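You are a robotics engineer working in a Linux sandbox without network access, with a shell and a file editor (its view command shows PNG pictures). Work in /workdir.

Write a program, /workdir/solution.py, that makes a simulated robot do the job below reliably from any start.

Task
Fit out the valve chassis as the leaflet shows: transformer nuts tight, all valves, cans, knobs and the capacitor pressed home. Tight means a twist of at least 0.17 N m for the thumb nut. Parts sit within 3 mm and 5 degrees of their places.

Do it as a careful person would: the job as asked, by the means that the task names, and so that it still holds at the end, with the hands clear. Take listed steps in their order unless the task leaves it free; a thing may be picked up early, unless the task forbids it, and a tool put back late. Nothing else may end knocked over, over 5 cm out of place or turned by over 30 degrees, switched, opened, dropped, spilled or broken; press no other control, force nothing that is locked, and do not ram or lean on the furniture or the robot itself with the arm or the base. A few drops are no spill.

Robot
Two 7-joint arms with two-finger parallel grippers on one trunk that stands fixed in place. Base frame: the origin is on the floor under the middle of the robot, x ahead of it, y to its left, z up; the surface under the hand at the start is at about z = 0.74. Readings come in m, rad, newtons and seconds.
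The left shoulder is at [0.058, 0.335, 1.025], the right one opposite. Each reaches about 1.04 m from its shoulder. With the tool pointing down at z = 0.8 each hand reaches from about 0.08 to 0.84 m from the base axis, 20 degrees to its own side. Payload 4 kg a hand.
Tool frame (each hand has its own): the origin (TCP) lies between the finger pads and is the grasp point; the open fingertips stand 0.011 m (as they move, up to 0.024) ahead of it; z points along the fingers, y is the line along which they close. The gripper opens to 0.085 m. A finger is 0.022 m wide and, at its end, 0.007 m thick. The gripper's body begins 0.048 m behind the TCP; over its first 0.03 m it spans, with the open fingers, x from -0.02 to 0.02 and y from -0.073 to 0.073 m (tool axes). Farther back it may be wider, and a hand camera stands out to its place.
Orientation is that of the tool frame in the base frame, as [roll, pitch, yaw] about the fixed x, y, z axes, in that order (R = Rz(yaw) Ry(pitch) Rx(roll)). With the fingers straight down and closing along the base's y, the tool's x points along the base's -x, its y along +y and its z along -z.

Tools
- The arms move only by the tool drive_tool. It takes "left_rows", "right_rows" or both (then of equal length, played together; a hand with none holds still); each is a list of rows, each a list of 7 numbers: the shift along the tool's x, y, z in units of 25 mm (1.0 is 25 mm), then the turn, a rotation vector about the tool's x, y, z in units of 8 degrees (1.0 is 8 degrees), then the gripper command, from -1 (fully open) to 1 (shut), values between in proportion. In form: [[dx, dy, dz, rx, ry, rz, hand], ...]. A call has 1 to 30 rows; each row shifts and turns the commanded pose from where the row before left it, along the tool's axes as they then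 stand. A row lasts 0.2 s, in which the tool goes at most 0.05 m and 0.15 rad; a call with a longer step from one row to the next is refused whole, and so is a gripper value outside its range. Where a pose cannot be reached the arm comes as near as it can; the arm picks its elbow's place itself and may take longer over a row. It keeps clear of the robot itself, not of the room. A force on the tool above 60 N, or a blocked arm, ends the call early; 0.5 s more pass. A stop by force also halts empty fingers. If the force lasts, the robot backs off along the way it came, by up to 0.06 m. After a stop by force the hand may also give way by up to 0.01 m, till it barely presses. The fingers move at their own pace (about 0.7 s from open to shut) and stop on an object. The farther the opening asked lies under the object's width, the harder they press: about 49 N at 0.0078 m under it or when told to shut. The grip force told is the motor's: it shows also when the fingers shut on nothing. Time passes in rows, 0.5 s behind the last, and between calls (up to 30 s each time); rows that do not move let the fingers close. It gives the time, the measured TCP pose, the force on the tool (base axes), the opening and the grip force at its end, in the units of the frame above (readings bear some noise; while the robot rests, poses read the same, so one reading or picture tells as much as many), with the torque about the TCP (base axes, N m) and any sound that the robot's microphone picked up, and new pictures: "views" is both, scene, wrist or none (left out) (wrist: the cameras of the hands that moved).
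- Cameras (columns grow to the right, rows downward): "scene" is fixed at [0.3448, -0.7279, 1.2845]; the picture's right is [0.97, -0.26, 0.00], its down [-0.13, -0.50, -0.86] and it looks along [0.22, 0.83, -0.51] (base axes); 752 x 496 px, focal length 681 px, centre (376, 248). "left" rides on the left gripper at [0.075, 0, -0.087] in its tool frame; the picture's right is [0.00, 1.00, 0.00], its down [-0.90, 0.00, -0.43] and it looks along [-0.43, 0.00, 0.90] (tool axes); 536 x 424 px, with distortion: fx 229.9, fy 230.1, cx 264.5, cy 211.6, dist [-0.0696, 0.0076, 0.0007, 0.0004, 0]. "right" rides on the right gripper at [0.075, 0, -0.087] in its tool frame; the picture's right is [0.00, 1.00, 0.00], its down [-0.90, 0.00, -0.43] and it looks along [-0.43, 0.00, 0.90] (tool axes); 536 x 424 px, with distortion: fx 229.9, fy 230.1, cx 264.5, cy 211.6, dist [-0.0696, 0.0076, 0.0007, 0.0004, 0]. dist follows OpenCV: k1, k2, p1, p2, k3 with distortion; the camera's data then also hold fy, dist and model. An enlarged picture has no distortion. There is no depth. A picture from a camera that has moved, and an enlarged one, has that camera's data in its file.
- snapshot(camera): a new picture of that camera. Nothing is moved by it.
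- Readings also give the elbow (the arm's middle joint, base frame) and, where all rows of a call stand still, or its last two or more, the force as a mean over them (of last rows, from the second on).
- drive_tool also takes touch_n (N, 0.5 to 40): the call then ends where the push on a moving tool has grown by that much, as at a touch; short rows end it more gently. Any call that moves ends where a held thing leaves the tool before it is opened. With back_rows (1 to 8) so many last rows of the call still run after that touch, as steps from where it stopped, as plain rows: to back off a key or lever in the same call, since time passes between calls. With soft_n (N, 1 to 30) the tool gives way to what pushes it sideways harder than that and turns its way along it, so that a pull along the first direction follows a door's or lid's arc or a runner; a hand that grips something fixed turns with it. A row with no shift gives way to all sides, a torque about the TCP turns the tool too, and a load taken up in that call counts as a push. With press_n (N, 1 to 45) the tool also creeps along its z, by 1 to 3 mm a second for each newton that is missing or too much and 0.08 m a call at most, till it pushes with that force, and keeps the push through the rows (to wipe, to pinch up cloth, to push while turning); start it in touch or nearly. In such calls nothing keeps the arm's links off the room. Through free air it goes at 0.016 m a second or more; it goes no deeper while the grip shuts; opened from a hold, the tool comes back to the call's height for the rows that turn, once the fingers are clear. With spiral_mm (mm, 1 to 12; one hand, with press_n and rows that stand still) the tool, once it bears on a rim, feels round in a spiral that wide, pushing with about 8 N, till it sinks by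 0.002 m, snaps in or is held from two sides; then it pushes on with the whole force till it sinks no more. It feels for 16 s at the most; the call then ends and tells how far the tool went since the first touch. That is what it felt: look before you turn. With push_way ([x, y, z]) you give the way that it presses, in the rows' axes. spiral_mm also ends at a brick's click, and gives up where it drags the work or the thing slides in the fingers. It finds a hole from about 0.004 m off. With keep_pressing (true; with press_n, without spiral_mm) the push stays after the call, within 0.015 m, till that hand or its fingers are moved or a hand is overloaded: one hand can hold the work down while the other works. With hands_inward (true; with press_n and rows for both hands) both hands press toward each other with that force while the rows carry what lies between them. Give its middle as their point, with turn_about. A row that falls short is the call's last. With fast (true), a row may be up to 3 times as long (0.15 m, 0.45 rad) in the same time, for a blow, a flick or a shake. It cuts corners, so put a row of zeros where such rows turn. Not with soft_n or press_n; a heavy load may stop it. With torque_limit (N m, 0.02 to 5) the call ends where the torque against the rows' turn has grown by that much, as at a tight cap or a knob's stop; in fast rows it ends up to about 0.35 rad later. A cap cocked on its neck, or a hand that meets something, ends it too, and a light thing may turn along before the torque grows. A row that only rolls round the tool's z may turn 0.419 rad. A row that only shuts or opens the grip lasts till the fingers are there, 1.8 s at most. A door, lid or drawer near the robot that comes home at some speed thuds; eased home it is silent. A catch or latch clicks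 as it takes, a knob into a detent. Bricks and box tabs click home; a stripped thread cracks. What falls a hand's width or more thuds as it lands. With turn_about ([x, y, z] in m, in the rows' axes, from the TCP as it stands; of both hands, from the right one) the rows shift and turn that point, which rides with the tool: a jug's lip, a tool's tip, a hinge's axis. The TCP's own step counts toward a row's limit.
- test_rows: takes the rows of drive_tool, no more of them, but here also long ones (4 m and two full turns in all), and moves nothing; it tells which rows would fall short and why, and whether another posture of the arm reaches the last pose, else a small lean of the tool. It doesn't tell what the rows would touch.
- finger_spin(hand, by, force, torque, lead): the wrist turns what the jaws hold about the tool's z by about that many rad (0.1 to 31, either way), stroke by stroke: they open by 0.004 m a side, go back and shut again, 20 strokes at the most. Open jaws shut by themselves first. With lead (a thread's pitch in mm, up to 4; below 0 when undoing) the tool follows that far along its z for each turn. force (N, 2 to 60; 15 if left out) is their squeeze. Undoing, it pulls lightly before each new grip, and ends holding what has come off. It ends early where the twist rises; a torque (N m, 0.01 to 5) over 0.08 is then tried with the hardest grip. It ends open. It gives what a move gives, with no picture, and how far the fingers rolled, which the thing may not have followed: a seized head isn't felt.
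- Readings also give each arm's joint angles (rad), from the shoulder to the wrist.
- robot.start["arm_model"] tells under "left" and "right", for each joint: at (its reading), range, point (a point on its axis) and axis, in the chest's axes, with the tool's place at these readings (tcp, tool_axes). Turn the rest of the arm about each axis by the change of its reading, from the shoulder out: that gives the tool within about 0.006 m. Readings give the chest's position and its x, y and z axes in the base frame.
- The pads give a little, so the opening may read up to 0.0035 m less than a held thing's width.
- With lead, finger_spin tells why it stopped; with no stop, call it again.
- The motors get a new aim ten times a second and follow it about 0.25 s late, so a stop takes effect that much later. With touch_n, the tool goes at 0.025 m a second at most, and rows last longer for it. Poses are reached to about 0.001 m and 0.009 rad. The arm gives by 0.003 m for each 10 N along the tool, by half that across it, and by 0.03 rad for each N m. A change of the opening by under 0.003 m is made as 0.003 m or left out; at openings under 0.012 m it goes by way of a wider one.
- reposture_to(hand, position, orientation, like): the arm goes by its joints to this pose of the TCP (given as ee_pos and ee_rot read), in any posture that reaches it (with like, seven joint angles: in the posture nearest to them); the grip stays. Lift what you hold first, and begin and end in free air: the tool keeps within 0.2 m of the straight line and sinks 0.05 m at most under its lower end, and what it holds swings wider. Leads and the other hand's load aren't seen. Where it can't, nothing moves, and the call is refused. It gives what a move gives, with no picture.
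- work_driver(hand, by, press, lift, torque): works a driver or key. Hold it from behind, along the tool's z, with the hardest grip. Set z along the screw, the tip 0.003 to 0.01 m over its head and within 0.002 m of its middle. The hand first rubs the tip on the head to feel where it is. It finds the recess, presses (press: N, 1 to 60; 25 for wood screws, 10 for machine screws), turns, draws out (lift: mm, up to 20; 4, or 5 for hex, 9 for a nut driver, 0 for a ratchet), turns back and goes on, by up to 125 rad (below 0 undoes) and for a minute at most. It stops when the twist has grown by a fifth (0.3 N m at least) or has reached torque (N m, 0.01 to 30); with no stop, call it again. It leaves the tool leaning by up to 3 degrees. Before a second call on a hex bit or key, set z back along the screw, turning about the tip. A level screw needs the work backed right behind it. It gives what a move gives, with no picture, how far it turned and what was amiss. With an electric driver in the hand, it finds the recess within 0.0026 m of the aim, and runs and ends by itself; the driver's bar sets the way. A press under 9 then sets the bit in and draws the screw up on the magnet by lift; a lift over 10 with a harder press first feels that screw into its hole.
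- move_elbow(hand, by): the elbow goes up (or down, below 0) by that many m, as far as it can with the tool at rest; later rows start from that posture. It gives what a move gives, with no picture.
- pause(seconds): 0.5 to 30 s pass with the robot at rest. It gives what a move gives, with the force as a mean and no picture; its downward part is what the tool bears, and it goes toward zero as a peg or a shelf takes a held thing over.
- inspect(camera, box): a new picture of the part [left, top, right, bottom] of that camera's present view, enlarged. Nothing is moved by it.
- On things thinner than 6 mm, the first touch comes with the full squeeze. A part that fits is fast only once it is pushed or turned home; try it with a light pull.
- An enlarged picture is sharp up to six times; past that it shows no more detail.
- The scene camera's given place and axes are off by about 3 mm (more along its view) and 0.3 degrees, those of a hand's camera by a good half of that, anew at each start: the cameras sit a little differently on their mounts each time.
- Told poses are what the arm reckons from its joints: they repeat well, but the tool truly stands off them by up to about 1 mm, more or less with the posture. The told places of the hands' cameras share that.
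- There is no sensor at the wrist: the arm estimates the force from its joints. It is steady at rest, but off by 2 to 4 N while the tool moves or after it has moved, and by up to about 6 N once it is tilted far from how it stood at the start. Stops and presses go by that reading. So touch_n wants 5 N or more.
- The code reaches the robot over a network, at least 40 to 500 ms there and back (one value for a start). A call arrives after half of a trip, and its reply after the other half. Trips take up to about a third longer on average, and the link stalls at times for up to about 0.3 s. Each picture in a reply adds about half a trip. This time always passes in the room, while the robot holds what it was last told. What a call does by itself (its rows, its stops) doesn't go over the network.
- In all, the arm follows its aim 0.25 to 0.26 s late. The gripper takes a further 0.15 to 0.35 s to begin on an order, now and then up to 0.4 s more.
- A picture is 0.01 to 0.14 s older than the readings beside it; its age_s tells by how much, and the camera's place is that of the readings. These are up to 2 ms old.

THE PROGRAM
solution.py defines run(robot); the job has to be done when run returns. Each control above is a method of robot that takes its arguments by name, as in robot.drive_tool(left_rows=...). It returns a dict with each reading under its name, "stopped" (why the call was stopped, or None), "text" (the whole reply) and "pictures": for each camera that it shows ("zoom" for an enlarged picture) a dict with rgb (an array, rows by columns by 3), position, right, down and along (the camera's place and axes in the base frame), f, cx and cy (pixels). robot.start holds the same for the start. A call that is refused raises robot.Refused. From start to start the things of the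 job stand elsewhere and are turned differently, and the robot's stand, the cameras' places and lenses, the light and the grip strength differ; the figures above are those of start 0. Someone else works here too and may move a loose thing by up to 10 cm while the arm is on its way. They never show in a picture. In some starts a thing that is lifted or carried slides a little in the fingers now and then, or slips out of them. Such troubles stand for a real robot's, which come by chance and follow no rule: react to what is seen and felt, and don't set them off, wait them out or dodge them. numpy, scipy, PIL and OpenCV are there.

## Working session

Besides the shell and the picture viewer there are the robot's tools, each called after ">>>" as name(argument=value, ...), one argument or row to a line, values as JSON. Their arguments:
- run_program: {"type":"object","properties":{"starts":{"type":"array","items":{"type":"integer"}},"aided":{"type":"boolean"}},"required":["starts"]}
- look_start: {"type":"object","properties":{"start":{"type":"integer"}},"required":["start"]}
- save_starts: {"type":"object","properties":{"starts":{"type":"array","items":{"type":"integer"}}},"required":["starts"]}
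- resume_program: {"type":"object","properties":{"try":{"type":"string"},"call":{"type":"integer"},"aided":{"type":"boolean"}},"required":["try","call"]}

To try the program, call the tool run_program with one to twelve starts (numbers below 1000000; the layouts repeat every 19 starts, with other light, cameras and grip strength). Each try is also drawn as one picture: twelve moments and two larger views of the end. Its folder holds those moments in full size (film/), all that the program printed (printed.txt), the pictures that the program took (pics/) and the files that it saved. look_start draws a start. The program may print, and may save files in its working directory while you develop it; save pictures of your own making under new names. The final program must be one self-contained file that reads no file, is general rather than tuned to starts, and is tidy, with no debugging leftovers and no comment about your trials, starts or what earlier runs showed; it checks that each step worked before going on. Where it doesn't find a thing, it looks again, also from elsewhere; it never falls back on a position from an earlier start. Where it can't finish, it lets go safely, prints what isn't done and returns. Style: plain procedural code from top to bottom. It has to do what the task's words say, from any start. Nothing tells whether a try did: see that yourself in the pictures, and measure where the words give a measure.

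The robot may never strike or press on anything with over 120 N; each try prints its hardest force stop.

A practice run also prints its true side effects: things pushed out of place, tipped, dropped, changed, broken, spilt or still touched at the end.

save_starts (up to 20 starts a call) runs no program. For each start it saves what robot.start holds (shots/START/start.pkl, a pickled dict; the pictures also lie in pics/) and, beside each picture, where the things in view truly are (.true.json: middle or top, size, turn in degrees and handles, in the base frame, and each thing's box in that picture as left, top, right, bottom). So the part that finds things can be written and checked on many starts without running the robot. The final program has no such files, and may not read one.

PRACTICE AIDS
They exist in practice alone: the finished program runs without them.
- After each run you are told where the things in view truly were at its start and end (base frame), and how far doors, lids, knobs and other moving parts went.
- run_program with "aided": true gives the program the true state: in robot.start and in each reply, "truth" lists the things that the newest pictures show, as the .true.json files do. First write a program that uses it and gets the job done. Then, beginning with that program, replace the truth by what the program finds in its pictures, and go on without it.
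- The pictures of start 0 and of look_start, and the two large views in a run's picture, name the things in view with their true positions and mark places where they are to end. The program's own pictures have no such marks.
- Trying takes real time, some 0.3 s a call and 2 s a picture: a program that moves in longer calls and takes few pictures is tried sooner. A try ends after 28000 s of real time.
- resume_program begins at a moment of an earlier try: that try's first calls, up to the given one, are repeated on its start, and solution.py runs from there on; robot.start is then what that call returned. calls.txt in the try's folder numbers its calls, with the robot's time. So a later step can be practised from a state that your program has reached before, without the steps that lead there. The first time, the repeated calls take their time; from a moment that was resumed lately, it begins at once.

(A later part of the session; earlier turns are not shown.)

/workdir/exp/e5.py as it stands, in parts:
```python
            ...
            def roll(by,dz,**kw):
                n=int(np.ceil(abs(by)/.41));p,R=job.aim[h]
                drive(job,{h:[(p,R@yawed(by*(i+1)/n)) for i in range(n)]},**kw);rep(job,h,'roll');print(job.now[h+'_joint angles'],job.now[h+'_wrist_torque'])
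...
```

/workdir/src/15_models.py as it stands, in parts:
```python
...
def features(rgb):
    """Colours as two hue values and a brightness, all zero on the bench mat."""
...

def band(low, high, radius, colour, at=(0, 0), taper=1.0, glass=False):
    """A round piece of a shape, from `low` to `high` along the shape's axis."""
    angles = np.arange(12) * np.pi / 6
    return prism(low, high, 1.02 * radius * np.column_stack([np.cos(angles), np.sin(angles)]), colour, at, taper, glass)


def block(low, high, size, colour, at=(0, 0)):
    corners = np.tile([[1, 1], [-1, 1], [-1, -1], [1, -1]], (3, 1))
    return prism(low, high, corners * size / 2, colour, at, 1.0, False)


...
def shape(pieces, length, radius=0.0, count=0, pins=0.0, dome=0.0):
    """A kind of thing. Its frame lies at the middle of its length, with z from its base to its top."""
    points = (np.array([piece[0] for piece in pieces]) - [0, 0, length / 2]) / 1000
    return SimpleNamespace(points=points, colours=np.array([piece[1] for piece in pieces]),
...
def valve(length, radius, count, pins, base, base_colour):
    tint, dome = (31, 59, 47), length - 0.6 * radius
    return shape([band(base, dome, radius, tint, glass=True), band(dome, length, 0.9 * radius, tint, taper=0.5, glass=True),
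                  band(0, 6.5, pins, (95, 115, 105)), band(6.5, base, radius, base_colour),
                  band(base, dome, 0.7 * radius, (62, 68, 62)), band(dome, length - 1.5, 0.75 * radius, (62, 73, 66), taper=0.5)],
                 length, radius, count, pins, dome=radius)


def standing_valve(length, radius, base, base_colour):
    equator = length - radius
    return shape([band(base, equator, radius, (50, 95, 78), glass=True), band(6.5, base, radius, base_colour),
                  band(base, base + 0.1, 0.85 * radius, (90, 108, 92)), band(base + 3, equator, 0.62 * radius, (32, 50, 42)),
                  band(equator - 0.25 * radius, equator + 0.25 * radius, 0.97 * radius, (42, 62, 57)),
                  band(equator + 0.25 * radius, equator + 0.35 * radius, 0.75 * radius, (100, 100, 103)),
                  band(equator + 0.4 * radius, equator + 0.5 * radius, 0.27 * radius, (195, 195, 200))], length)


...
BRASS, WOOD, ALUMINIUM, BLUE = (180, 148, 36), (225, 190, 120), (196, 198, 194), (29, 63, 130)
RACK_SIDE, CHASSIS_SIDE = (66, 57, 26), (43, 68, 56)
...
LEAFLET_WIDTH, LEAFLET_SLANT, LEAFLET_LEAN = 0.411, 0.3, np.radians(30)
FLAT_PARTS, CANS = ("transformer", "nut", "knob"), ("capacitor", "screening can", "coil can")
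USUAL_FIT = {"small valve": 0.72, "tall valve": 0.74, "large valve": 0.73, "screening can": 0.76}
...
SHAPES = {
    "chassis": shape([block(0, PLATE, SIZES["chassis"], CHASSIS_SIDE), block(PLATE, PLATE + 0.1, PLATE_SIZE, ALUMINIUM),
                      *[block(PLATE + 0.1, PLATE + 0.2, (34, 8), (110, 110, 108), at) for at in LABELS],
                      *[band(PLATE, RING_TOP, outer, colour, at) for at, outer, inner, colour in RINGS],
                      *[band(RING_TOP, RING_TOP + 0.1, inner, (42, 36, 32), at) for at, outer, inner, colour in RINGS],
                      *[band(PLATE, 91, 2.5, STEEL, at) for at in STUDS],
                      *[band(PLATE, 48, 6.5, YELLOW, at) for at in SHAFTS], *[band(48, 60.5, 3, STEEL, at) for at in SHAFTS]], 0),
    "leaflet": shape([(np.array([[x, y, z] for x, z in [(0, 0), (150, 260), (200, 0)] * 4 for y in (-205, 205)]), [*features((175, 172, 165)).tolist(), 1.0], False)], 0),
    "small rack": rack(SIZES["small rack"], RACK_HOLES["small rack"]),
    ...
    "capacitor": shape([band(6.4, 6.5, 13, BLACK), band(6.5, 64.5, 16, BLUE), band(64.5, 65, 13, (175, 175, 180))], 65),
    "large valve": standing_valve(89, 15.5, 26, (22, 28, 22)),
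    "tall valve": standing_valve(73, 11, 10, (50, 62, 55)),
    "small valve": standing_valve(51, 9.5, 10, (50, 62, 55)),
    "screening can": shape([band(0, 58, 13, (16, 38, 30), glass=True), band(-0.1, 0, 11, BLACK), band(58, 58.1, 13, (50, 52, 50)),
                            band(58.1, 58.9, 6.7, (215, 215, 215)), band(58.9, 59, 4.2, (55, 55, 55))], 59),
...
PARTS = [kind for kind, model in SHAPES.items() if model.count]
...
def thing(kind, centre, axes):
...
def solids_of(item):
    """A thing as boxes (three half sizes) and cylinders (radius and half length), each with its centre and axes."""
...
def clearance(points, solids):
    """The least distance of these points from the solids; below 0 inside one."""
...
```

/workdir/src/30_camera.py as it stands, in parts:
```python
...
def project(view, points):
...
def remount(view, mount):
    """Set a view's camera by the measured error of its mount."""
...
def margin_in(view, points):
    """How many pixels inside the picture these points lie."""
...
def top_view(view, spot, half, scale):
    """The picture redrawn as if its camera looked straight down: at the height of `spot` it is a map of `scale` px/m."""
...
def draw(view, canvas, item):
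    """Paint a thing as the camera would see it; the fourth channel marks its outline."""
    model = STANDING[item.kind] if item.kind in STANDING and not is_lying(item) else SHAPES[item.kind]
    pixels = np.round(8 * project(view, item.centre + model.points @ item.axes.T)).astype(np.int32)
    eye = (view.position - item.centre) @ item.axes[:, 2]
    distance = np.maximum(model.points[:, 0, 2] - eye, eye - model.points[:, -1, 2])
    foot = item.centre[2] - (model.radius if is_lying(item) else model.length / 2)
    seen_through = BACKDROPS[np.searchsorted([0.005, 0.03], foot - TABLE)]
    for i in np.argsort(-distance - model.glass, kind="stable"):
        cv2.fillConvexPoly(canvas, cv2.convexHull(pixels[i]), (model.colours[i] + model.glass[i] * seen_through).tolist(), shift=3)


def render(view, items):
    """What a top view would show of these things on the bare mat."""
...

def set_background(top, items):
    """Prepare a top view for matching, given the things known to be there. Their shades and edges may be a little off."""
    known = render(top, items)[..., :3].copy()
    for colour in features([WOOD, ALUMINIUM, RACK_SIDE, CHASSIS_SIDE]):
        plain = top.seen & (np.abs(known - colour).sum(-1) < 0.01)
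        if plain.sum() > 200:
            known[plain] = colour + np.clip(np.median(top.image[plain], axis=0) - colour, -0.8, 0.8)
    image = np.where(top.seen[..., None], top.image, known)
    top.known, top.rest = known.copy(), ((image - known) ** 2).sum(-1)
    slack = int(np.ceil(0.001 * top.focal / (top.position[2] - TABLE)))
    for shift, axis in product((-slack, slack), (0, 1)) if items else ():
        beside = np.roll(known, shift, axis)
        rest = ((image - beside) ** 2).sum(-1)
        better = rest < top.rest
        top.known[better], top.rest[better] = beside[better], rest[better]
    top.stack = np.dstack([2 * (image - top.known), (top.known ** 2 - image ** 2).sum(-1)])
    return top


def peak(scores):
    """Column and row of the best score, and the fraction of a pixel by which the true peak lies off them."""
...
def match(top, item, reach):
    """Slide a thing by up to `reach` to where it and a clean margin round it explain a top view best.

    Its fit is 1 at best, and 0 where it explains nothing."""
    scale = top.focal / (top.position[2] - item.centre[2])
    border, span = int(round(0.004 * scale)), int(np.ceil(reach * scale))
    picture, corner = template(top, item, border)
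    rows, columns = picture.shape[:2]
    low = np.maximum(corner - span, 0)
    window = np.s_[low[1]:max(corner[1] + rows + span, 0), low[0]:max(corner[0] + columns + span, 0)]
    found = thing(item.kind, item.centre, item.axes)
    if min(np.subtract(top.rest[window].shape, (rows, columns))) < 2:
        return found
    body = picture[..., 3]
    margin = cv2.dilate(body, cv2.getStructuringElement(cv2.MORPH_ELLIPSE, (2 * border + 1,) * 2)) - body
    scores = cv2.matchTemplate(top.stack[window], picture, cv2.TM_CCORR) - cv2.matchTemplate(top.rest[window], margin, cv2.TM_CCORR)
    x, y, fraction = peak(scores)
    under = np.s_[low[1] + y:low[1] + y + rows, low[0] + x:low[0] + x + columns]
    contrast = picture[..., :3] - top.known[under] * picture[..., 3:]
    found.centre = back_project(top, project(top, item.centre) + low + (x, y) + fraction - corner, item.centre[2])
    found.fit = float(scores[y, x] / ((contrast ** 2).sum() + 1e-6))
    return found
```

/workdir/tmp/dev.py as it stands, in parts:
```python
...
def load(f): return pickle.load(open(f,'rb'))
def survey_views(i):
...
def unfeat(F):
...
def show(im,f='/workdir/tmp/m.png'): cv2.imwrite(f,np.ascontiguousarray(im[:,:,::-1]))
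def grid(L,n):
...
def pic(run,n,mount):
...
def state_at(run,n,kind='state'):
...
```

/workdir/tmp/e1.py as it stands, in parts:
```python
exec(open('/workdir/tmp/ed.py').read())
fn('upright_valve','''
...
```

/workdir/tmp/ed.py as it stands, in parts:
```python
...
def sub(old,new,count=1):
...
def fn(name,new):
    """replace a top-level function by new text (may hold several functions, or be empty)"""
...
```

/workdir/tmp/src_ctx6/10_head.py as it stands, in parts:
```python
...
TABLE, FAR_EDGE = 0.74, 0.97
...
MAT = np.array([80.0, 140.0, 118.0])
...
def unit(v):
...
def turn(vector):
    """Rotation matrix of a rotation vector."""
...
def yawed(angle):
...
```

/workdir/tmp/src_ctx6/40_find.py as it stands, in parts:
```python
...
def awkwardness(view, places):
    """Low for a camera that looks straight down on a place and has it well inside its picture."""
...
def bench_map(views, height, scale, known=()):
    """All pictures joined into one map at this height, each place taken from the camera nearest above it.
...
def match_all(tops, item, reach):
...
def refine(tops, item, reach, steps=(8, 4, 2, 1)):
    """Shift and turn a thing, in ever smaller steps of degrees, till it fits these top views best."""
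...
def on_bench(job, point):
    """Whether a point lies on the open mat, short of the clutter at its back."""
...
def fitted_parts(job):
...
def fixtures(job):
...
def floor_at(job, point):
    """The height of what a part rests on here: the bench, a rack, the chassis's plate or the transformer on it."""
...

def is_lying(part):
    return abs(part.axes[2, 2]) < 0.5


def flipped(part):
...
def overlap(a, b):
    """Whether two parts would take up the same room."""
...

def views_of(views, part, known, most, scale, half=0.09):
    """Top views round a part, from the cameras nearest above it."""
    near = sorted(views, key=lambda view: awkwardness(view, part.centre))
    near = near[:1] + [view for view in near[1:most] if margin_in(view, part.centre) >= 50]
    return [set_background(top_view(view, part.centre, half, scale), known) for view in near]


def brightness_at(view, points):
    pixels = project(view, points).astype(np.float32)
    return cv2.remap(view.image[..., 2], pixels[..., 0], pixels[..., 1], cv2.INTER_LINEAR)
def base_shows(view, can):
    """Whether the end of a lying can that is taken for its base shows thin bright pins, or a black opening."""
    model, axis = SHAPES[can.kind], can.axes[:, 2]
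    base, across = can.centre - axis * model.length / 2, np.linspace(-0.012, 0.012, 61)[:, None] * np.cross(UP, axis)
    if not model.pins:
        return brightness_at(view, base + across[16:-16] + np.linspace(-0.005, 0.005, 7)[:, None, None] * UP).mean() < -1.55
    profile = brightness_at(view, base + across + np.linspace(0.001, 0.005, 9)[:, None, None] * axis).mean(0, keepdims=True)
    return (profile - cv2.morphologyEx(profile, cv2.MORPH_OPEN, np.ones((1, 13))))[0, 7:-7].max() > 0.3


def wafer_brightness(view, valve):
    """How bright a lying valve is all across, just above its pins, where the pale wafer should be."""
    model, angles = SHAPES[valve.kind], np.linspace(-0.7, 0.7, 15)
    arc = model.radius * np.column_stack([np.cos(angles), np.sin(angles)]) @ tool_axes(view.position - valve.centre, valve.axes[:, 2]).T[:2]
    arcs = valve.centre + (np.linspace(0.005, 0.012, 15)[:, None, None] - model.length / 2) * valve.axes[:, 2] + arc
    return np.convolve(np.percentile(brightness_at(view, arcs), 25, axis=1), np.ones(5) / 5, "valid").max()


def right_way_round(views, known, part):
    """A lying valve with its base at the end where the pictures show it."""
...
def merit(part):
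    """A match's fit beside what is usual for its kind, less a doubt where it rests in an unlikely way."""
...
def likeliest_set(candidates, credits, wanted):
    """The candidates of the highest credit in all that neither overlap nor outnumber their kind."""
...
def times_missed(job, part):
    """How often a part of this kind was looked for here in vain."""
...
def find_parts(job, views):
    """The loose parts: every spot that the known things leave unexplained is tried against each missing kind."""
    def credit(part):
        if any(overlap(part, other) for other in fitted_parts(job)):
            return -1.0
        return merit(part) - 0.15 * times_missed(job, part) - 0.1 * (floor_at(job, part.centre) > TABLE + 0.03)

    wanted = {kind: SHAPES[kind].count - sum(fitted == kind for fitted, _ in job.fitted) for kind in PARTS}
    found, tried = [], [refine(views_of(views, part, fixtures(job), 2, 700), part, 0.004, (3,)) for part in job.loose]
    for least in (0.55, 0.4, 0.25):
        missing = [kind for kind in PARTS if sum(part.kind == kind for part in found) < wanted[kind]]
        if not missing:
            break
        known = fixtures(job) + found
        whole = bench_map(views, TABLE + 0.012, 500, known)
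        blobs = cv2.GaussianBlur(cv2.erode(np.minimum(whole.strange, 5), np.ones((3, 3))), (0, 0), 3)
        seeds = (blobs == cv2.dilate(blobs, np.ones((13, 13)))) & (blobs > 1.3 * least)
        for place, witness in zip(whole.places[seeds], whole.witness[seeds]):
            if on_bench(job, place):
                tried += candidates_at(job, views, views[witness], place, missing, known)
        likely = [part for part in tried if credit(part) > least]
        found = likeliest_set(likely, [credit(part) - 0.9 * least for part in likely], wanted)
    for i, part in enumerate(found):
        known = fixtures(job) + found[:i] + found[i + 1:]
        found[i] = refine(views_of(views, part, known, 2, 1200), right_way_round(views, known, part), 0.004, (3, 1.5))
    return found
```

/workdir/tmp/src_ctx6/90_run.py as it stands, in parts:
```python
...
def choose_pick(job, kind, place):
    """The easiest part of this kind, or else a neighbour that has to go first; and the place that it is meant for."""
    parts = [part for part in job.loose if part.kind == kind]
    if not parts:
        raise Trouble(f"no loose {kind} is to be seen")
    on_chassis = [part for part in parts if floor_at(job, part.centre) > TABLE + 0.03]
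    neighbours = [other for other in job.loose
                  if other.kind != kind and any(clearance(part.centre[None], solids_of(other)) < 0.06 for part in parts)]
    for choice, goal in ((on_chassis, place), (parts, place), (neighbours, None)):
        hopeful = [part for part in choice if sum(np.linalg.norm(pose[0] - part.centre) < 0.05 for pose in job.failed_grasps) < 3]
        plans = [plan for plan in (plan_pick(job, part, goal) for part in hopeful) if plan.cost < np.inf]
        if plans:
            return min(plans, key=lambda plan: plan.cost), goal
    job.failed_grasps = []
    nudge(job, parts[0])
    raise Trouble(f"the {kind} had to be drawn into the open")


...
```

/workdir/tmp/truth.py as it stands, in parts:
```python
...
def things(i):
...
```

View /workdir/tmp/m.png

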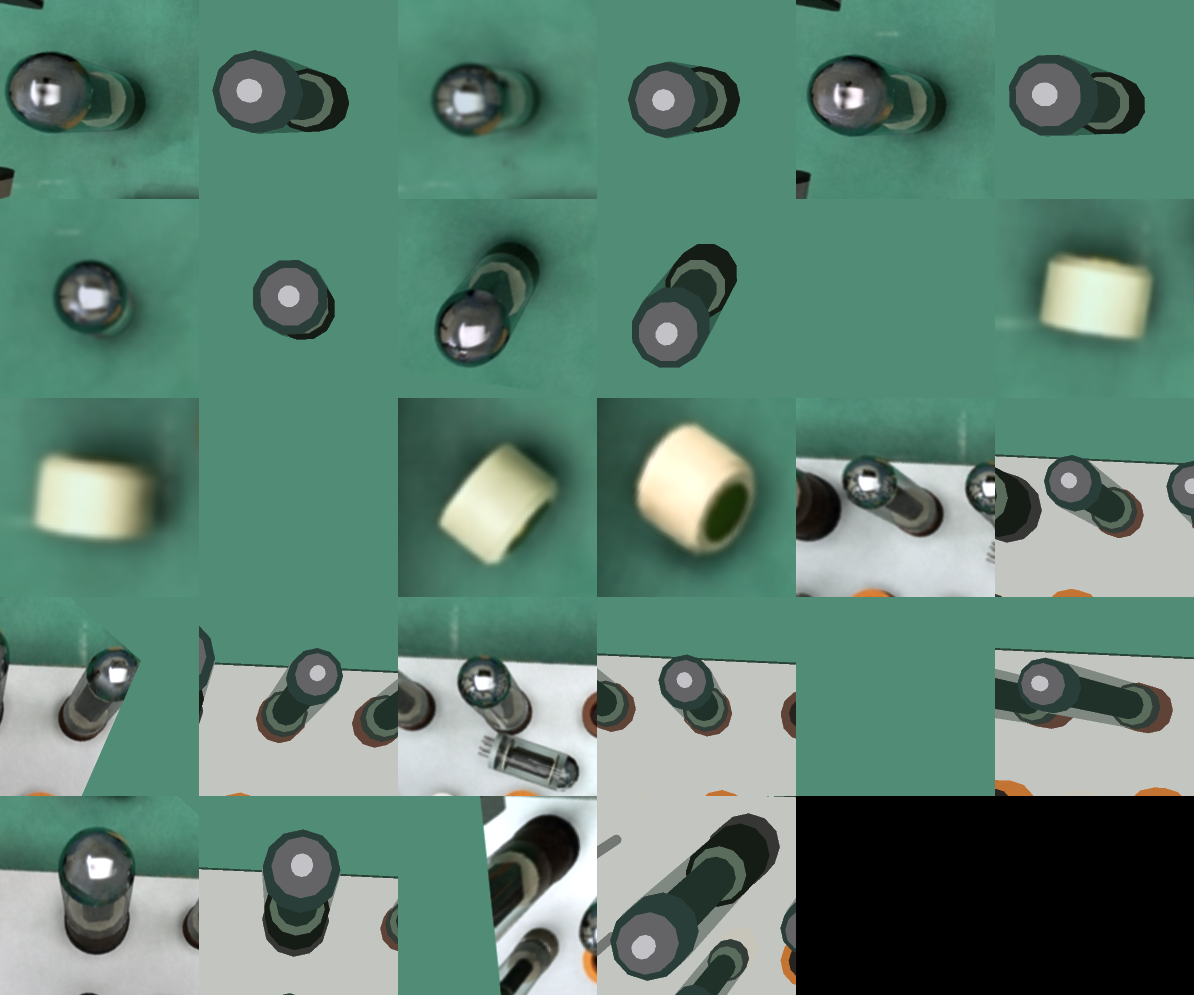

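```bash
cd /workdir; cat > tmp/e2.py <<'E'
exec(open('/workdir/tmp/ed.py').read())
fn('standing_valve','''
def standing_valve(length, radius, base):
    equator = length - radius
    return shape([band(6.5, base, radius, (12, 26, 20), glass=0.5), band(base, equator, radius, (52, 96, 79), glass=0.5),
                  band(base, equator, 0.62 * radius, (24, 48, 39), glass=0.5),
                  band(equator - 0.25 * radius, equator + 0.25 * radius, 0.97 * radius, (42, 62, 57)),
                  band(equator + 0.25 * radius, equator + 0.35 * radius, 0.75 * radius, (100, 100, 103)),
                  band(equator + 0.4 * radius, equator + 0.5 * radius, 0.27 * radius, (195, 195, 200))], length)
''')
sub('standing_valve(89, 15.5, 26, (22, 28, 22))','standing_valve(89, 15.5, 26)')
sub('standing_valve(73, 11, 10, (50, 62, 55))','standing_valve(73, 11, 10)')
sub('standing_valve(51, 9.5, 10, (50, 62, 55))','standing_valve(51, 9.5, 10)')
sub('''def band(low, high, radius, colour, at=(0, 0), taper=1.0, glass=False):
    """A round piece of a shape, from `low` to `high` along the shape's axis."""''','''def band(low, high, radius, colour, at=(0, 0), taper=1.0, glass=0.0):
    """A round piece of a shape, from `low` to `high` along its axis. Glass takes on the hue of what is under it, and so much of its light."""''')
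sub('colour, at, 1.0, False)','colour, at, 1.0, 0.0)')
sub('.tolist(), 1.0], False)]','.tolist(), 1.0], 0.0)]')
sub('tint, glass=True), band(dome, length, 0.9 * radius, tint, taper=0.5, glass=True)','tint, glass=1.8), band(dome, length, 0.9 * radius, tint, taper=0.5, glass=1.0)')
sub('(16, 38, 30), glass=True)','(16, 38, 30), glass=1.0)')
sub('''    for i in np.argsort(-distance - model.glass, kind="stable"):
        cv2.fillConvexPoly(canvas, cv2.convexHull(pixels[i]), (model.colours[i] + model.glass[i] * seen_through).tolist(), shift=3)''','''    for i in np.argsort(-distance - (model.glass > 0), kind="stable"):
        colour = model.colours[i] + seen_through * [1, 1, model.glass[i], 0] * (model.glass[i] > 0)
        cv2.fillConvexPoly(canvas, cv2.convexHull(pixels[i]), colour.tolist(), shift=3)''')
sub('''        if any(overlap(part, other) for other in fitted_parts(job)):
            return -1.0''','''        caps_a_valve = part.kind == "screening can" and part.axes[2, 2] > 0.5
        if any(overlap(part, other) and not (caps_a_valve and other.kind == "small valve") for other in fitted_parts(job)):
            return -1.0''')
E
python3 tmp/e2.py; python3 tmp/t5.py; time python3 tmp/evaldrop.py
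```

```text
0.51 [-3.4091  1.056   0.    ] [ 0.37 -0.06  0.93]
0.7 [-3.2482  0.0625  0.    ] [0.26 0.   0.97]
0.6 [-3.4091 -0.578   0.    ] [ 0.38 -0.06  0.92]
0.71 [-0.4476 -2.3057  0.    ] [ 0.09 -0.08  0.99]
0.58 [-3.0108 -0.5734  0.    ] [0.21 0.33 0.92]
(57, 124) 9s [capacitor [0.443 0.147 0.8  ] ax[0.5 0.9 0. ] f0.85] [1mm 90deg] other new [] miss []
(57, 260) 13s [tall valve [0.536 0.049 0.796] ax[-0.9  0.5 -0. ] f0.64] [7mm 180deg] other new [] miss []
(57, 449) 7s [knob [0.536 0.289 0.753] ax[0.2 1.  0. ] f0.82] [1mm 11deg] other new [] miss []
(58, 196) 7s [tall valve [0.55  0.33  0.751] ax[-0.1 -1.   0. ] f0.64] [0mm 0deg] other new [] miss []
(58, 318) 12s [screening can [0.535 0.172 0.814] ax[0. 0. 1.] f0.82]  other new [] miss []
(58, 448) 9s []  other new [] miss []
(58, 509) 13s []  other new [] miss []
(58, 631) 10s []  other new [screening can [ 0.785 -0.007  0.753] ax[ 1. -0.  0.] f0.48, small valve [ 0.263 -0.21   0.75 ] ax[-0.1  1.   0. ] f0.45] miss []
(58, 660) 12s []  other new [] miss []
(62, 208) 14s [] [] other new [] miss [tall ]
(62, 267) 14s [tall valve [0.514 0.051 0.796] ax[-0.6  0.8  0. ] f0.57] [1mm 1deg] other new [] miss []
(62, 323) 9s [tall valve [0.529 0.038 0.796] ax[ 0.6 -0.8 -0. ] f0.33] [21mm 177deg] other new [] miss []
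(62, 445) 13s [knob [0.622 0.221 0.753] ax[-0.8  0.6  0. ] f0.77] [1mm 1deg] other new [tall valve [0.514 0.051 0.796] ax[-0.6  0.8  0. ] f0.57] miss []
(64, 132) 8s [] [] other new [] miss []
(64, 161) 8s [tall valve [0.57  0.168 0.796] ax[ 0.1 -1.   0. ] f0.60] [2mm 3deg] other new [] miss []
(64, 190) 13s [tall valve [0.57  0.174 0.796] ax[-0.1 -1.   0. ] f0.49] [8mm 3deg] other new [] miss []
(64, 332) 8s [large valve [0.424 0.    0.784] ax[0. 0. 1.] f0.66] [3mm 0deg] other new [] miss []
(64, 594) 8s [small valve [0.598 0.212 0.794] ax[ 1.  -0.3  0. ] f0.58] [1mm 3deg] other new [] miss []
(64, 623) 13s [small valve [0.597 0.212 0.794] ax[ 1.  -0.3  0. ] f0.73] [1mm 6deg] other new [] miss []
(64, 752) 7s [knob [0.661 0.257 0.794] ax[0. 0. 1.] f0.85] [1mm 0deg] other new [] miss []
real	1m44.120s
user	3m19.463s
sys	0m4.665s
```

```bash
cd /workdir; cat > tmp/t6.py <<'E'
import sys
exec(open('/workdir/tmp/dev.py').read())
_c=candidates_at
def d(p): return f"{p.kind} {np.round(p.centre,3)} ax{np.round(p.axes[:,2],1)} f{p.fit:.2f}"
L=[]
for key,c in (((58,448),[.535,.172,.814]),((58,631),[.535,.172,.814]),((62,208),[.513,.051,.797]),((64,132),[.57,.166,.796])):
    job=state_at(f'021_start{key[0]}',key[1],'survey');job.loose=[];job.ghosts=[];c=np.array(c);print(key,job.fitted[-2:])
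    def candidates_at(job,views,view,place,kinds,known):
        r=_c(job,views,view,place,kinds,known)
        if np.linalg.norm((place-c)[:2])<.06: print('  seed',np.round(place,3),[d(p) for p in r[-2:]])
        return r
    found=find_parts(job,job.views)
    print('  ',[d(p) for p in found if p.kind==('screening can' if key[0]==58 else 'tall valve')])
    whole=bench_map(job.views,TABLE+.012,500,fixtures(job));u,v=np.round(project(whole,c)).astype(int)
    L+=[cv2.resize(np.dstack([np.clip(100*whole.strange[v-50:v+50,u-50:u+50],0,255).astype(np.uint8)]*3),(243,243))]
    for t in views_of(job.views,thing('nut',c,np.eye(3)),fixtures(job),2,1210,.1)[:2]: L+=[unfeat(t.image)]
    while len(L)%3: L.append(np.zeros((9,9,3),np.uint8))
show(grid(L,6))
E
python3 tmp/t6.py | cut -c1-250
```

```text
(58, 448) [('tall valve', (70, 52, 84.0)), ('small valve', (40, -2, 73.0))]
   ['screening can [ 0.785 -0.007  0.753] ax[ 1.  -0.1  0. ] f0.48', 'screening can [ 0.461 -0.001  0.77 ] ax[0. 0. 1.] f0.70', 'screening can [ 0.725 -0.157  0.753] ax[0.8 0.6 0. ] f0.75']
(58, 631) [('tall valve', (70, 52, 84.0)), ('small valve', (40, -2, 73.0))]
   ['screening can [ 0.461 -0.002  0.77 ] ax[0. 0. 1.] f0.70', 'screening can [ 0.785 -0.007  0.753] ax[ 1. -0.  0.] f0.48', 'screening can [ 0.725 -0.157  0.753] ax[0.8 0.6 0. ] f0.75']
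(62, 208) [('capacitor', (-108, -54, 80.0)), ('large valve', (-38, 52, 92.0))]
  seed [0.508 0.054 0.752] ['tall valve [0.525 0.082 0.828] ax[0. 0. 1.] f0.24', 'tall valve [0.504 0.062 0.796] ax[ 0.5 -0.9  0. ] f0.21']
  seed [0.508 0.054 0.752] ['tall valve [0.525 0.082 0.828] ax[0. 0. 1.] f0.24', 'tall valve [0.504 0.062 0.796] ax[ 0.5 -0.9  0. ] f0.21']
   ['tall valve [0.725 0.16  0.751] ax[-0.6  0.8  0. ] f0.72', 'tall valve [ 0.829 -0.216  0.751] ax[ 0.7 -0.7  0. ] f0.75']
(64, 132) [('tall valve', (20, 52, 84.0))]
   ['tall valve [ 0.742 -0.041  0.751] ax[-1.   0.2  0. ] f0.80', 'tall valve [ 0.522 -0.138  0.776] ax[0. 0. 1.] f0.16']
```

View /workdir/tmp/m.png

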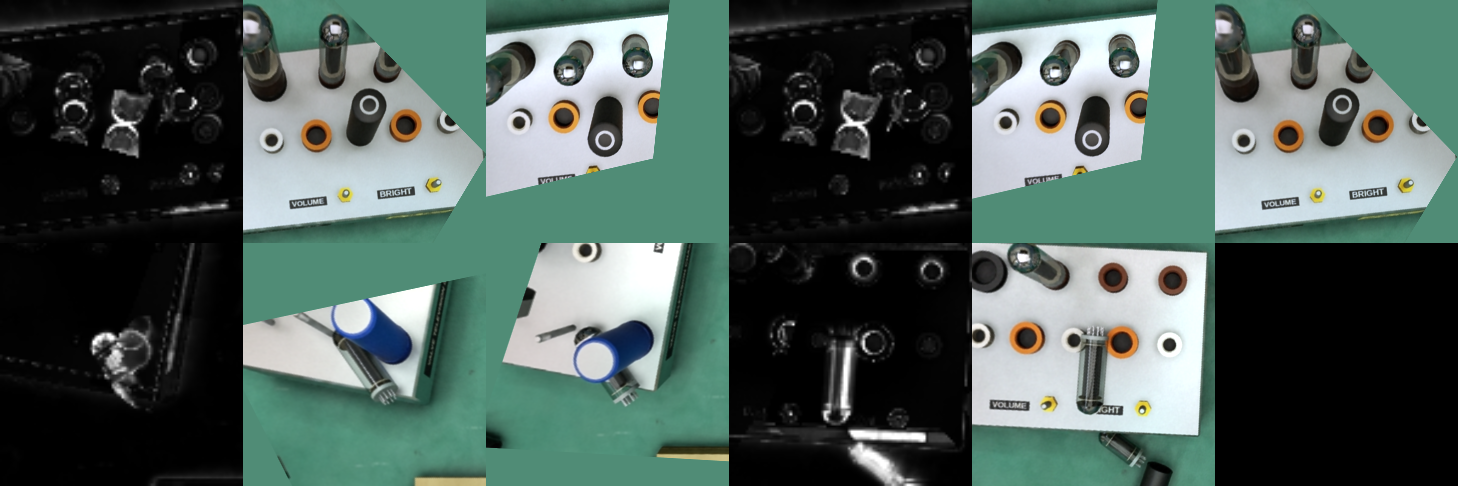

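```bash
cd /workdir; cat > tmp/e3.py <<'E'
exec(open('/workdir/tmp/ed.py').read())
fn('views_of','''
def views_of(views, part, known, most, scale, half=0.09):
    """Top views round a part, from the cameras nearest above it that see it past the known things."""
    solids = [solid for item in known if item.kind in PARTS and np.linalg.norm(item.centre - part.centre) < 0.12 for solid in solids_of(item)]
    near = sorted(views, key=lambda view: awkwardness(view, part.centre))[:most + 1]
    near = near[:1] + [view for view in near[1:] if margin_in(view, part.centre) >= 50]
    clear = [view for view in near if clearance(part.centre + np.linspace(0.02, 0.1, 9)[:, None] * unit(view.position - part.centre), solids) > 0]
    return [set_background(top_view(view, part.centre, half, scale), known) for view in (clear or near)[:most]]
''')
fn('find_parts','''
def credit_of(job, part):
    """How far a matched part is to be believed."""
    caps_a_valve = part.kind == "screening can" and part.axes[2, 2] > 0.5
    if any(overlap(part, other) and not (caps_a_valve and other.kind == "small valve") for other in fitted_parts(job)):
        return -1.0
    return merit(part) - 0.15 * times_missed(job, part) - 0.1 * on_chassis(job, part)


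def strange_spots(job, views, known, least):
    """The spots on the bench that the known things leave unexplained, each with the picture that shows it."""
    whole = bench_map(views, TABLE + 0.012, 500, known)
    blobs = cv2.GaussianBlur(cv2.erode(np.minimum(whole.strange, 5), np.ones((3, 3))), (0, 0), 3)
    seeds = (blobs == cv2.dilate(blobs, np.ones((13, 13)))) & (blobs > least)
    return [(views[witness], place) for place, witness in zip(whole.places[seeds], whole.witness[seeds]) if on_bench(job, place)]


def find_parts(job, views):
    """The loose parts: ever fainter spots are tried against each kind of which too few are found beyond doubt."""
    def among_others(part, scale):
        return views_of(views, part, fixtures(job) + [other for other in found if other is not part], 2, scale)

    wanted = {kind: SHAPES[kind].count - sum(fitted == kind for fitted, _ in job.fitted) for kind in PARTS}
    found = []
    tried = [refine(among_others(part, 700), part, 0.004, (3,)) for part in job.loose]
    for least in (0.55, 0.4, 0.25):
        sure = [part for part in found if credit_of(job, part) > 0.72]
        missing = [kind for kind in PARTS if sum(part.kind == kind for part in sure) < wanted[kind]]
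        for view, place in strange_spots(job, views, fixtures(job) + sure, 2.4 * least - 0.6 + 0.25 * (least < 0.3)) if missing else ():
            tried += candidates_at(job, views, view, place, missing, fixtures(job) + sure)
        for _ in range(2) if missing else ():
            likely = [part for part in tried if credit_of(job, part) > least]
            found = likeliest_set(likely, [credit_of(job, part) - 0.9 * least for part in likely], wanted)
            for part in found:
                part.fit = min(part.fit, match_all(among_others(part, 700), part, 0.004).fit + 0.15)
    return [refine(among_others(part, 1200), right_way_round(views, fixtures(job) + [other for other in found if other is not part], part), 0.004, (3, 1.5)) for part in found]
''')
sub('''def is_lying(part):''','''def on_chassis(job, part):
    return floor_at(job, part.centre) > TABLE + 0.03


def is_lying(part):''')
sub('''    on_chassis = [part for part in parts if floor_at(job, part.centre) > TABLE + 0.03]
''','''    in_the_way = [part for part in parts if on_chassis(job, part)]
''')
sub('((on_chassis, place), (parts','((in_the_way, place), (parts')
sub('''    for least in (0.55, 0.4, 0.25):
        sure''','''    for faintest, least in ((0.7, 0.55), (0.4, 0.4), (0.25, 0.25)):
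        sure''')
sub('2.4 * least - 0.6 + 0.25 * (least < 0.3)','faintest')
E
python3 tmp/e3.py; time python3 tmp/evaldrop.py | cut -c1-260
```

```text
(57, 124) 10s [capacitor [0.443 0.147 0.8  ] ax[0.5 0.9 0. ] f0.85] [1mm 90deg] other new [] miss []
(57, 260) 16s [tall valve [0.536 0.049 0.796] ax[-0.9  0.5 -0. ] f0.64] [7mm 180deg] other new [] miss []
(57, 449) 8s [knob [0.536 0.289 0.753] ax[0.2 1.  0. ] f0.82] [1mm 11deg] other new [] miss []
(58, 196) 8s [tall valve [0.55  0.331 0.751] ax[-0.1 -1.   0. ] f0.65] [1mm 0deg] other new [] miss []
(58, 318) 14s [screening can [0.535 0.172 0.814] ax[0. 0. 1.] f0.82]  other new [] miss []
(58, 448) 15s [screening can [0.535 0.172 0.814] ax[0. 0. 1.] f0.79]  other new [small valve [ 0.781 -0.006  0.75 ] ax[ 1.  -0.1  0. ] f0.61] miss []
(58, 509) 13s [screening can [0.535 0.172 0.814] ax[0. 0. 1.] f0.82]  other new [] miss []
(58, 631) 16s [screening can [0.535 0.172 0.814] ax[0. 0. 1.] f0.80]  other new [] miss []
(58, 660) 14s [screening can [0.535 0.172 0.814] ax[0. 0. 1.] f0.83]  other new [] miss []
(62, 208) 15s [tall valve [0.504 0.063 0.796] ax[ 0.5 -0.9  0. ] f0.29] [15mm 173deg] other new [] miss []
(62, 267) 12s [tall valve [0.514 0.051 0.796] ax[-0.6  0.8  0. ] f0.58] [2mm 1deg] other new [] miss []
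(62, 323) 14s [tall valve [0.522 0.041 0.796] ax[ 0.7 -0.7 -0. ] f0.41] [13mm 170deg] other new [] miss []
(62, 445) 11s [knob [0.622 0.221 0.753] ax[-0.8  0.6  0. ] f0.77] [1mm 1deg] other new [tall valve [0.514 0.051 0.796] ax[-0.6  0.8  0. ] f0.58] miss []
(64, 132) 12s [tall valve [0.569 0.161 0.796] ax[-0. -1. -0.] f0.64] [6mm 2deg] other new [] miss []
(64, 161) 8s [tall valve [0.57  0.168 0.796] ax[ 0.1 -1.   0. ] f0.60] [2mm 3deg] other new [] miss []
(64, 190) 18s [tall valve [0.57  0.174 0.796] ax[-0.1 -1.   0. ] f0.49] [8mm 3deg] other new [] miss []
(64, 332) 8s [large valve [0.424 0.    0.784] ax[0. 0. 1.] f0.66] [3mm 0deg] other new [] miss []
(64, 594) 8s [small valve [0.598 0.212 0.794] ax[ 1.  -0.3  0. ] f0.58] [1mm 3deg] other new [] miss []
(64, 623) 14s [small valve [0.597 0.212 0.794] ax[ 1.  -0.3  0. ] f0.73] [1mm 6deg] other new [] miss []
(64, 752) 8s [knob [0.661 0.257 0.794] ax[0. 0. 1.] f0.85] [1mm 0deg] other new [] miss []
real	2m4.498s
user	3m48.318s
sys	0m11.192s
```

```bash
cd /workdir; grep -n "PIC" runs/021_start57/log.txt | grep -v sweep | awk '{print $1,$2}' | cut -d: -f2 | grep -E '^2[5-7]' ; cat > tmp/t7.py <<'E'
exec(open('/workdir/tmp/dev.py').read())
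def lying(kind,c,a): return thing(kind,c,yawed(np.radians(a))@turn([0,np.pi/2,0]))
L=[]
for run_,n,p in (('021_start57',262,lying('tall valve',[.531,.053,.796],-30)),('021_start64',163,lying('tall valve',[.57,.167,.796],-88)),('021_start64',192,lying('tall valve',[.57,.167,.796],-88)),('021_start64',194,lying('tall valve',[.57,.167,.796],-88)),
   ('021_start64',596,lying('small valve',[.598,.211,.794],-14)),('021_start64',625,lying('small valve',[.598,.211,.794],-14))):
    job=state_at(run_,n,'survey');view=pic(run_,n,job.mount)
    known=fixtures(job)+[o for o in job.loose if np.linalg.norm(o.centre-p.centre)>.03]
    tops=views_of([view],p,known,1,1500)
    fs=[refine(tops,w,.015,(9,5,3,1.5)) for w in (p,flipped(p))]
    print(n,[(round(f.fit,2),round(wafer_brightness(view,f),2),np.round((f.centre-p.centre)*1000)[:2]) for f in fs])
    top=views_of([view],p,known,1,2000,.05)[0];f=fs[0]
    L+=[unfeat(top.image),unfeat(render(top,known+[f])),np.dstack([np.clip(100*top.rest,0,255).astype(np.uint8)]*3)]
show(grid(L,6))
for run_,n,p in (('021_start57',260,lying('tall valve',[.531,.053,.796],-30)),*[('021_start62',n,lying('tall valve',[.513,.051,.797],125)) for n in (208,267,323)],*[('021_start64',n,lying('tall valve',[.57,.167,.796],-88)) for n in (132,161,190)],*[('021_start64',n,lying('small valve',[.598,.211,.794],-14)) for n in (594,623)]):
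    job=state_at(run_,n,'survey');known=fixtures(job);view=min(job.views,key=lambda v:awkwardness(v,p.centre));tops=views_of([view],p,known,1,1400)
    fs=[refine(tops,w,.015,(5,3,1.5)) for w in (p,flipped(p))]
    print('survey',n,[(round(f.fit,2),round(wafer_brightness(view,f),2),np.round((f.centre-p.centre)*1000)[:2]) for f in fs])
E
python3 tmp/t7.py | sed 's/array//g'
```

```text
262 pick>look_closely>look
264 pick>look_closely>look
276 approach>look
262 [(0.44, 0.38, ([-2.,  5.])), (0.44, -0.31, ([0., 3.]))]
163 [(0.15, 0.25, ([-1.,  7.])), (0.12, -0.19, ([-2., -7.]))]
192 [(0.64, 0.37, ([2., 6.])), (0.6, -0.37, ([2., 2.]))]
194 [(0.58, 0.34, ([ 1., 10.])), (0.53, -0.49, ([1., 5.]))]
596 [(0.34, -0.01, ([-1.,  1.])), (0.26, -0.2, ([-0.,  1.]))]
625 [(0.32, 0.05, ([-1.,  2.])), (0.25, -0.28, ([0., 1.]))]
survey 260 [(0.67, 0.31, ([-1., -0.])), (0.63, 0.62, ([ 6., -4.]))]
survey 208 [(0.42, -0.21, ([ 6., -3.])), (0.41, -0.34, ([ 4., -1.]))]
survey 267 [(0.54, 0.29, ([1., 1.])), (0.51, 0.5, ([-4.,  9.]))]
survey 323 [(0.42, 0.06, ([ 8., -8.])), (0.4, -0.09, ([ 9., -9.]))]
survey 132 [(0.58, 0.48, ([-0.,  3.])), (0.62, -0.52, ([-1., -8.]))]
survey 161 [(0.6, 0.47, ([0., 1.])), (0.61, -0.52, ([-1., -8.]))]
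survey 190 [(0.48, 0.32, ([1., 7.])), (0.4, -0.55, ([1., 7.]))]
survey 594 [(0.63, 0.22, ([-0.,  2.])), (0.57, 0.26, ([ 7., -0.]))]
survey 623 [(0.73, 0.29, ([-1.,  1.])), (0.65, -0.12, ([1., 1.]))]
```

View /workdir/tmp/m.png

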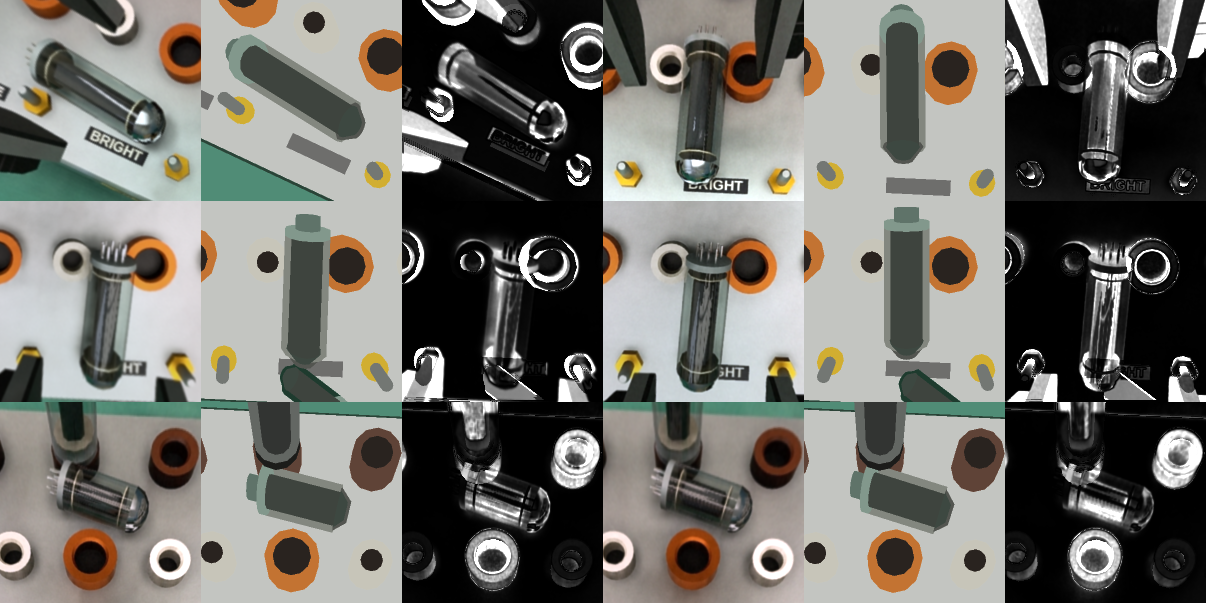

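```bash
cd /workdir; cat > tmp/e4.py <<'E'
exec(open('/workdir/tmp/ed.py').read())
fn('set_background','''
def set_background(top, items):
    """Prepare a top view for matching, given the things known to be there. Their shades and edges may be a little off."""
    known = render(top, items)[..., :3].copy()
    mat, wood, *others = [np.abs(known - colour).sum(-1) < 0.01 for colour in features([MAT, WOOD, ALUMINIUM, RACK_SIDE, CHASSIS_SIDE])]
    for plain in [top.seen & each for each in (wood, *others)]:
        if plain.sum() > 200:
            known[plain] += np.clip(np.median(top.image[plain] - known[plain], axis=0), -0.8, 0.8)
    image = np.where(top.seen[..., None], top.image, known)
    top.known, top.rest = known.copy(), ((image - known) ** 2).sum(-1)
    slack = int(np.ceil(0.001 * top.focal / (top.position[2] - TABLE)))
    for shift, axis in product((-slack, slack), (0, 1)) if items else ():
        beside = np.roll(known, shift, axis)
        rest = ((image - beside) ** 2).sum(-1)
        better = rest < top.rest
        top.known[better], top.rest[better] = beside[better], rest[better]
    top.stack = np.dstack([2 * (image - top.known), (top.known ** 2 - image ** 2).sum(-1)])
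    top.litter = np.where(mat | wood, top.rest, np.minimum(top.rest, 1.0))
    return top
''')
sub('cv2.matchTemplate(top.rest[window], margin','cv2.matchTemplate(top.litter[window], margin')
sub('''    return np.convolve(np.percentile(brightness_at(view, arcs), 25, axis=1), np.ones(5) / 5, "valid").max()''','''    return min(np.convolve(np.percentile(brightness_at(view, arcs), 25, axis=1), np.ones(5) / 5, "valid").max(), 0.3)''')
sub('''"transformer", "nut", "knob"), ("capacitor", "screening can", "coil can")''','''"transformer", "nut", "knob"), ("capacitor", "screening can", "coil can", "knob")''')
sub('''.mean() < -1.55
''','''.mean() < (-0.4 if can.kind == "knob" else -1.55)
''')
E
python3 tmp/e4.py; python3 tmp/t7.py | sed 's/array//g' | head -6; cat tmp/evalall.sh; (python3 tmp/t3.py | tail -n 6) ; time bash tmp/evalall.sh | cut -c1-200
```

```text
262 [(0.47, 0.3, ([-3.,  4.])), (0.46, -0.26, ([-0.,  2.]))]
163 [(0.23, 0.25, ([-1.,  6.])), (0.2, -0.24, ([-1., -7.]))]
192 [(0.67, 0.3, ([2., 6.])), (0.64, -0.36, ([2., 2.]))]
194 [(0.61, 0.3, ([ 1., 10.])), (0.57, -0.5, ([1., 7.]))]
596 [(0.36, 0.05, ([-1.,  1.])), (0.29, -0.23, ([-0.,  1.]))]
625 [(0.33, 0.02, ([-1.,  1.])), (0.26, -0.28, ([0., 0.]))]
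export OMP_NUM_THREADS=1; cd /workdir; (python3 tmp/evalnew.py 0 1 2 3 4 5 6 7 8 9 014_start19:35 014_start22:35 016_start38:35 016_start41:35 > tmp/a.txt 2>&1 &  python3 tmp/evalnew.py 10 11 12 13 14 15 16 17 18 014_start29:35 014_start36:35 016_start43:35 016_start44:35 > tmp/b.txt 2>&1; wait); cat tmp/a.txt tmp/b.txt | cut -c1-330
0.42 017_start52 356 small valve 2.8 3.2
0.42 017_start52 445 small valve 2.8 3.6
0.43 017_start53 349 small valve 8.4 0.0
0.57 014_start36 215 small valve 1.3 5.3
0.58 016_start38 269 small valve 0.7 0.5
76 median fit 0.7657831907272339 pos [1.45 4.5 ] ang [1.4 3.6]
0 t25 N18  r0.6 r0.6 rev  
1 t26 N18  r0.3 r1.4 rev  
2 t27 N18  r0.2 r0.2 rev  
3 t27 N18  r0.2 r0.9 rev  
4 t29 N18  r0.2 r0.6 rev  
5 t26 N18  r1.1 r1.7 rev  
6 t30 N18  r0.6 r0.5 rev  
7 t30 N18  r0.5 r1.4 rev  
8 t36 N18  r0.4 r0.8 rev  
9 t37 N18  r0.4 r0.4 rev  
014_start19:35 t31 N18  r0.8 r0.5 rev  
014_start22:35 t29 N18  r1.5 r0.5 rev  
016_start38:35 t28 N18  r0.6 r0.7 rev  
016_start41:35 t27 N18  r1.4 r0.4 rev  
10 t25 N18  r0.1 r0.2 rev  
11 t27 N18  r0.3 r0.2 rev  
12 t25 N18  r1.0 r0.9 rev  
13 t26 N18  r0.5 r0.5 rev  
14 t27 N18  r0.5 r2.3 rev  
15 t26 N18  r0.6 r0.2 rev  | small valve [ 0.68 -0.14  0.75] -> small valve d4 a6 f0.48 
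16 t40 N18  r0.4 r1.1 rev  | small valve [ 0.72 -0.22  0.75] -> small valve d43 a75 f0.64 extra small valve 0.27 [0.55 0.36 0.75]
17 t29 N18  r0.0 r0.3 rev  | large valve [ 0.48 -0.38  0.76] -> large valve d7 a4 f0.63 
18 t32 N18  r0.6 r1.0 rev  
014_start29:35 t30 N18  r0.7 r1.0 rev  
014_start36:35 t29 N18  r0.8 r0.5 rev  
016_start43:35 t30 N18  r0.6 r1.2 rev  
016_start44:35 t28 N18  r1.3 r0.9 rev  
real	6m56.564s
user	12m31.501s
sys	0m34.063s
```

```bash
cd /workdir; cat tmp/evalnew.py | head -40; cat > tmp/t8.py <<'E'
import sys
src=open('/workdir/tmp/evalnew.py').read()
E

```

```text
import sys
exec(open('/workdir/tmp/hard.py').read().split("if __name__")[0])
def perceive(V,fitted=()):
    job=SimpleNamespace(fitted=list(fitted),mount={h:np.zeros(6) for h in HANDS},furniture=[],loose=[],ghosts=[],chassis=None);t=time.process_time()
    for v in V: remount(v,np.zeros(6))
    locate_chassis(job,V[:18]);find_bench(job,V[:18]);n=[fit_chassis(job,V,r,calibrate=True) for r in (.008,.003)]
    for k in RACK_HOLES:
        r=find_large(V,k,.015,fixtures(job));r2=refine(views_of(V,r,fixtures(job),3,900,.14),r,.006,(1,.5,.25));job.furniture.append(r2);job.note=getattr(job,"note","")+f" r{np.linalg.norm(r.centre-r2.centre)*1000:.1f}"
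    job.loose=find_parts(job,V);return job,time.process_time()-t
def report(name,job,t,truth):
    used=[];s='';rev=[]
    for it in truth:
        p=min(job.loose,key=lambda p:np.linalg.norm(p.centre-it.centre));d=np.linalg.norm(p.centre-it.centre)*1000;a=np.degrees(np.arccos(np.clip(p.axes[:,2]@it.axes[:,2],-1,1)));used.append(id(p))
        if p.kind!=it.kind or d>5.5+4*(it.kind in CANS) or 9<a<171 or p.fit<.5: s+=f' | {it.kind} {np.round(it.centre,2)} -> {p.kind} d{d:.0f} a{a:.0f} f{p.fit:.2f}'
        elif a>90 and it.kind not in CANS: rev.append(it.kind[:3])
    ex=[f'{p.kind} {p.fit:.2f} {np.round(p.centre,2)}' for p in job.loose if id(p) not in used and (p.kind not in('nut','knob') or p.fit<.6 or is_lying(p))]
    print(name,f"t{t:.0f} N{len(job.loose)}",job.note,'rev',*rev,s,'extra' if ex else '',*ex,flush=True)
if __name__=='__main__':
  for a in sys.argv[1:]:
    if a.isdigit(): i=int(a);V,T=survey_views(i);job,t=perceive(V);report(a,job,t,TI[i][1:]);pickle.dump(job,open(f'/workdir/data/world{i}.pkl','wb'))
    else:
        r,n=a.split(':');run=glob.glob(f'/workdir/runs/*{r}')[-1].split('/')[-1];j=state_at(run,int(n),'survey');i=int(run.split('start')[1])%19
        job,t=perceive(j.views,j.fitted);report(a,job,t,TI[i][1:])
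```

```bash
cd /workdir; cat > tmp/t8.py <<'E'
import sys
exec(open('/workdir/tmp/dev.py').read())
i=int(sys.argv[1]);c=np.array([float(a) for a in sys.argv[2:5]])
V,T=survey_views(i);job=load(f'/workdir/data/world{i}.pkl');[remount(v,job.mount[v.hand]) for v in V];job.loose=[]
def d(p): return f"{p.kind} {np.round(p.centre,3)} ax{np.round(p.axes[:,2],1)} f{p.fit:.2f}"
_l=likeliest_set
def likeliest_set(a,b,w):
    r=_l(a,b,w);print('SET',[d(p) for p in r if np.linalg.norm(p.centre-c)<.06],'\n     near',[d(p) for p in a if np.linalg.norm(p.centre-c)<.015]);return r
found=find_parts(job,V)
L=[]
for t in views_of(V,thing('nut',c,np.eye(3)),fixtures(job),2,2000,.07): L+=[unfeat(t.image),unfeat(render(t,fixtures(job)+found))]
show(grid(L,4))
E
python3 tmp/t8.py 16 .72 -.22 .75 | sed "s/'//g" | cut -c1-400
```

```text
SET [small valve [ 0.761 -0.239  0.75 ] ax[ 0.4 -0.9  0. ] f0.69] 
     near [small valve [ 0.721 -0.224  0.75 ] ax[-0.8 -0.5  0. ] f0.56]
SET [small valve [ 0.761 -0.239  0.75 ] ax[ 0.4 -0.9  0. ] f0.69] 
     near [small valve [ 0.721 -0.224  0.75 ] ax[-0.8 -0.5  0. ] f0.56]
SET [small valve [ 0.761 -0.239  0.75 ] ax[ 0.4 -0.9  0. ] f0.69] 
     near [small valve [ 0.721 -0.224  0.75 ] ax[-0.8 -0.5  0. ] f0.56, small valve [ 0.721 -0.224  0.75 ] ax[-0.8 -0.5  0. ] f0.57]
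SET [small valve [ 0.761 -0.239  0.75 ] ax[ 0.4 -0.9  0. ] f0.69] 
     near [small valve [ 0.721 -0.224  0.75 ] ax[-0.8 -0.5  0. ] f0.56, small valve [ 0.721 -0.224  0.75 ] ax[-0.8 -0.5  0. ] f0.57]
SET [small valve [ 0.761 -0.239  0.75 ] ax[ 0.4 -0.9  0. ] f0.69] 
     near [small valve [ 0.721 -0.224  0.75 ] ax[-0.8 -0.5  0. ] f0.56, small valve [ 0.721 -0.224  0.75 ] ax[-0.8 -0.5  0. ] f0.57, small valve [ 0.721 -0.224  0.75 ] ax[-0.8 -0.5  0. ] f0.57]
SET [small valve [ 0.761 -0.239  0.75 ] ax[ 0.4 -0.9  0. ] f0.69] 
     near [small valve [ 0.721 -0.224  0.75 ] ax[-0.8 -0.5  0. ] f0.56, small valve [ 0.721 -0.224  0.75 ] ax[-0.8 -0.5  0. ] f0.57, small valve [ 0.721 -0.224  0.75 ] ax[-0.8 -0.5  0. ] f0.57]
```

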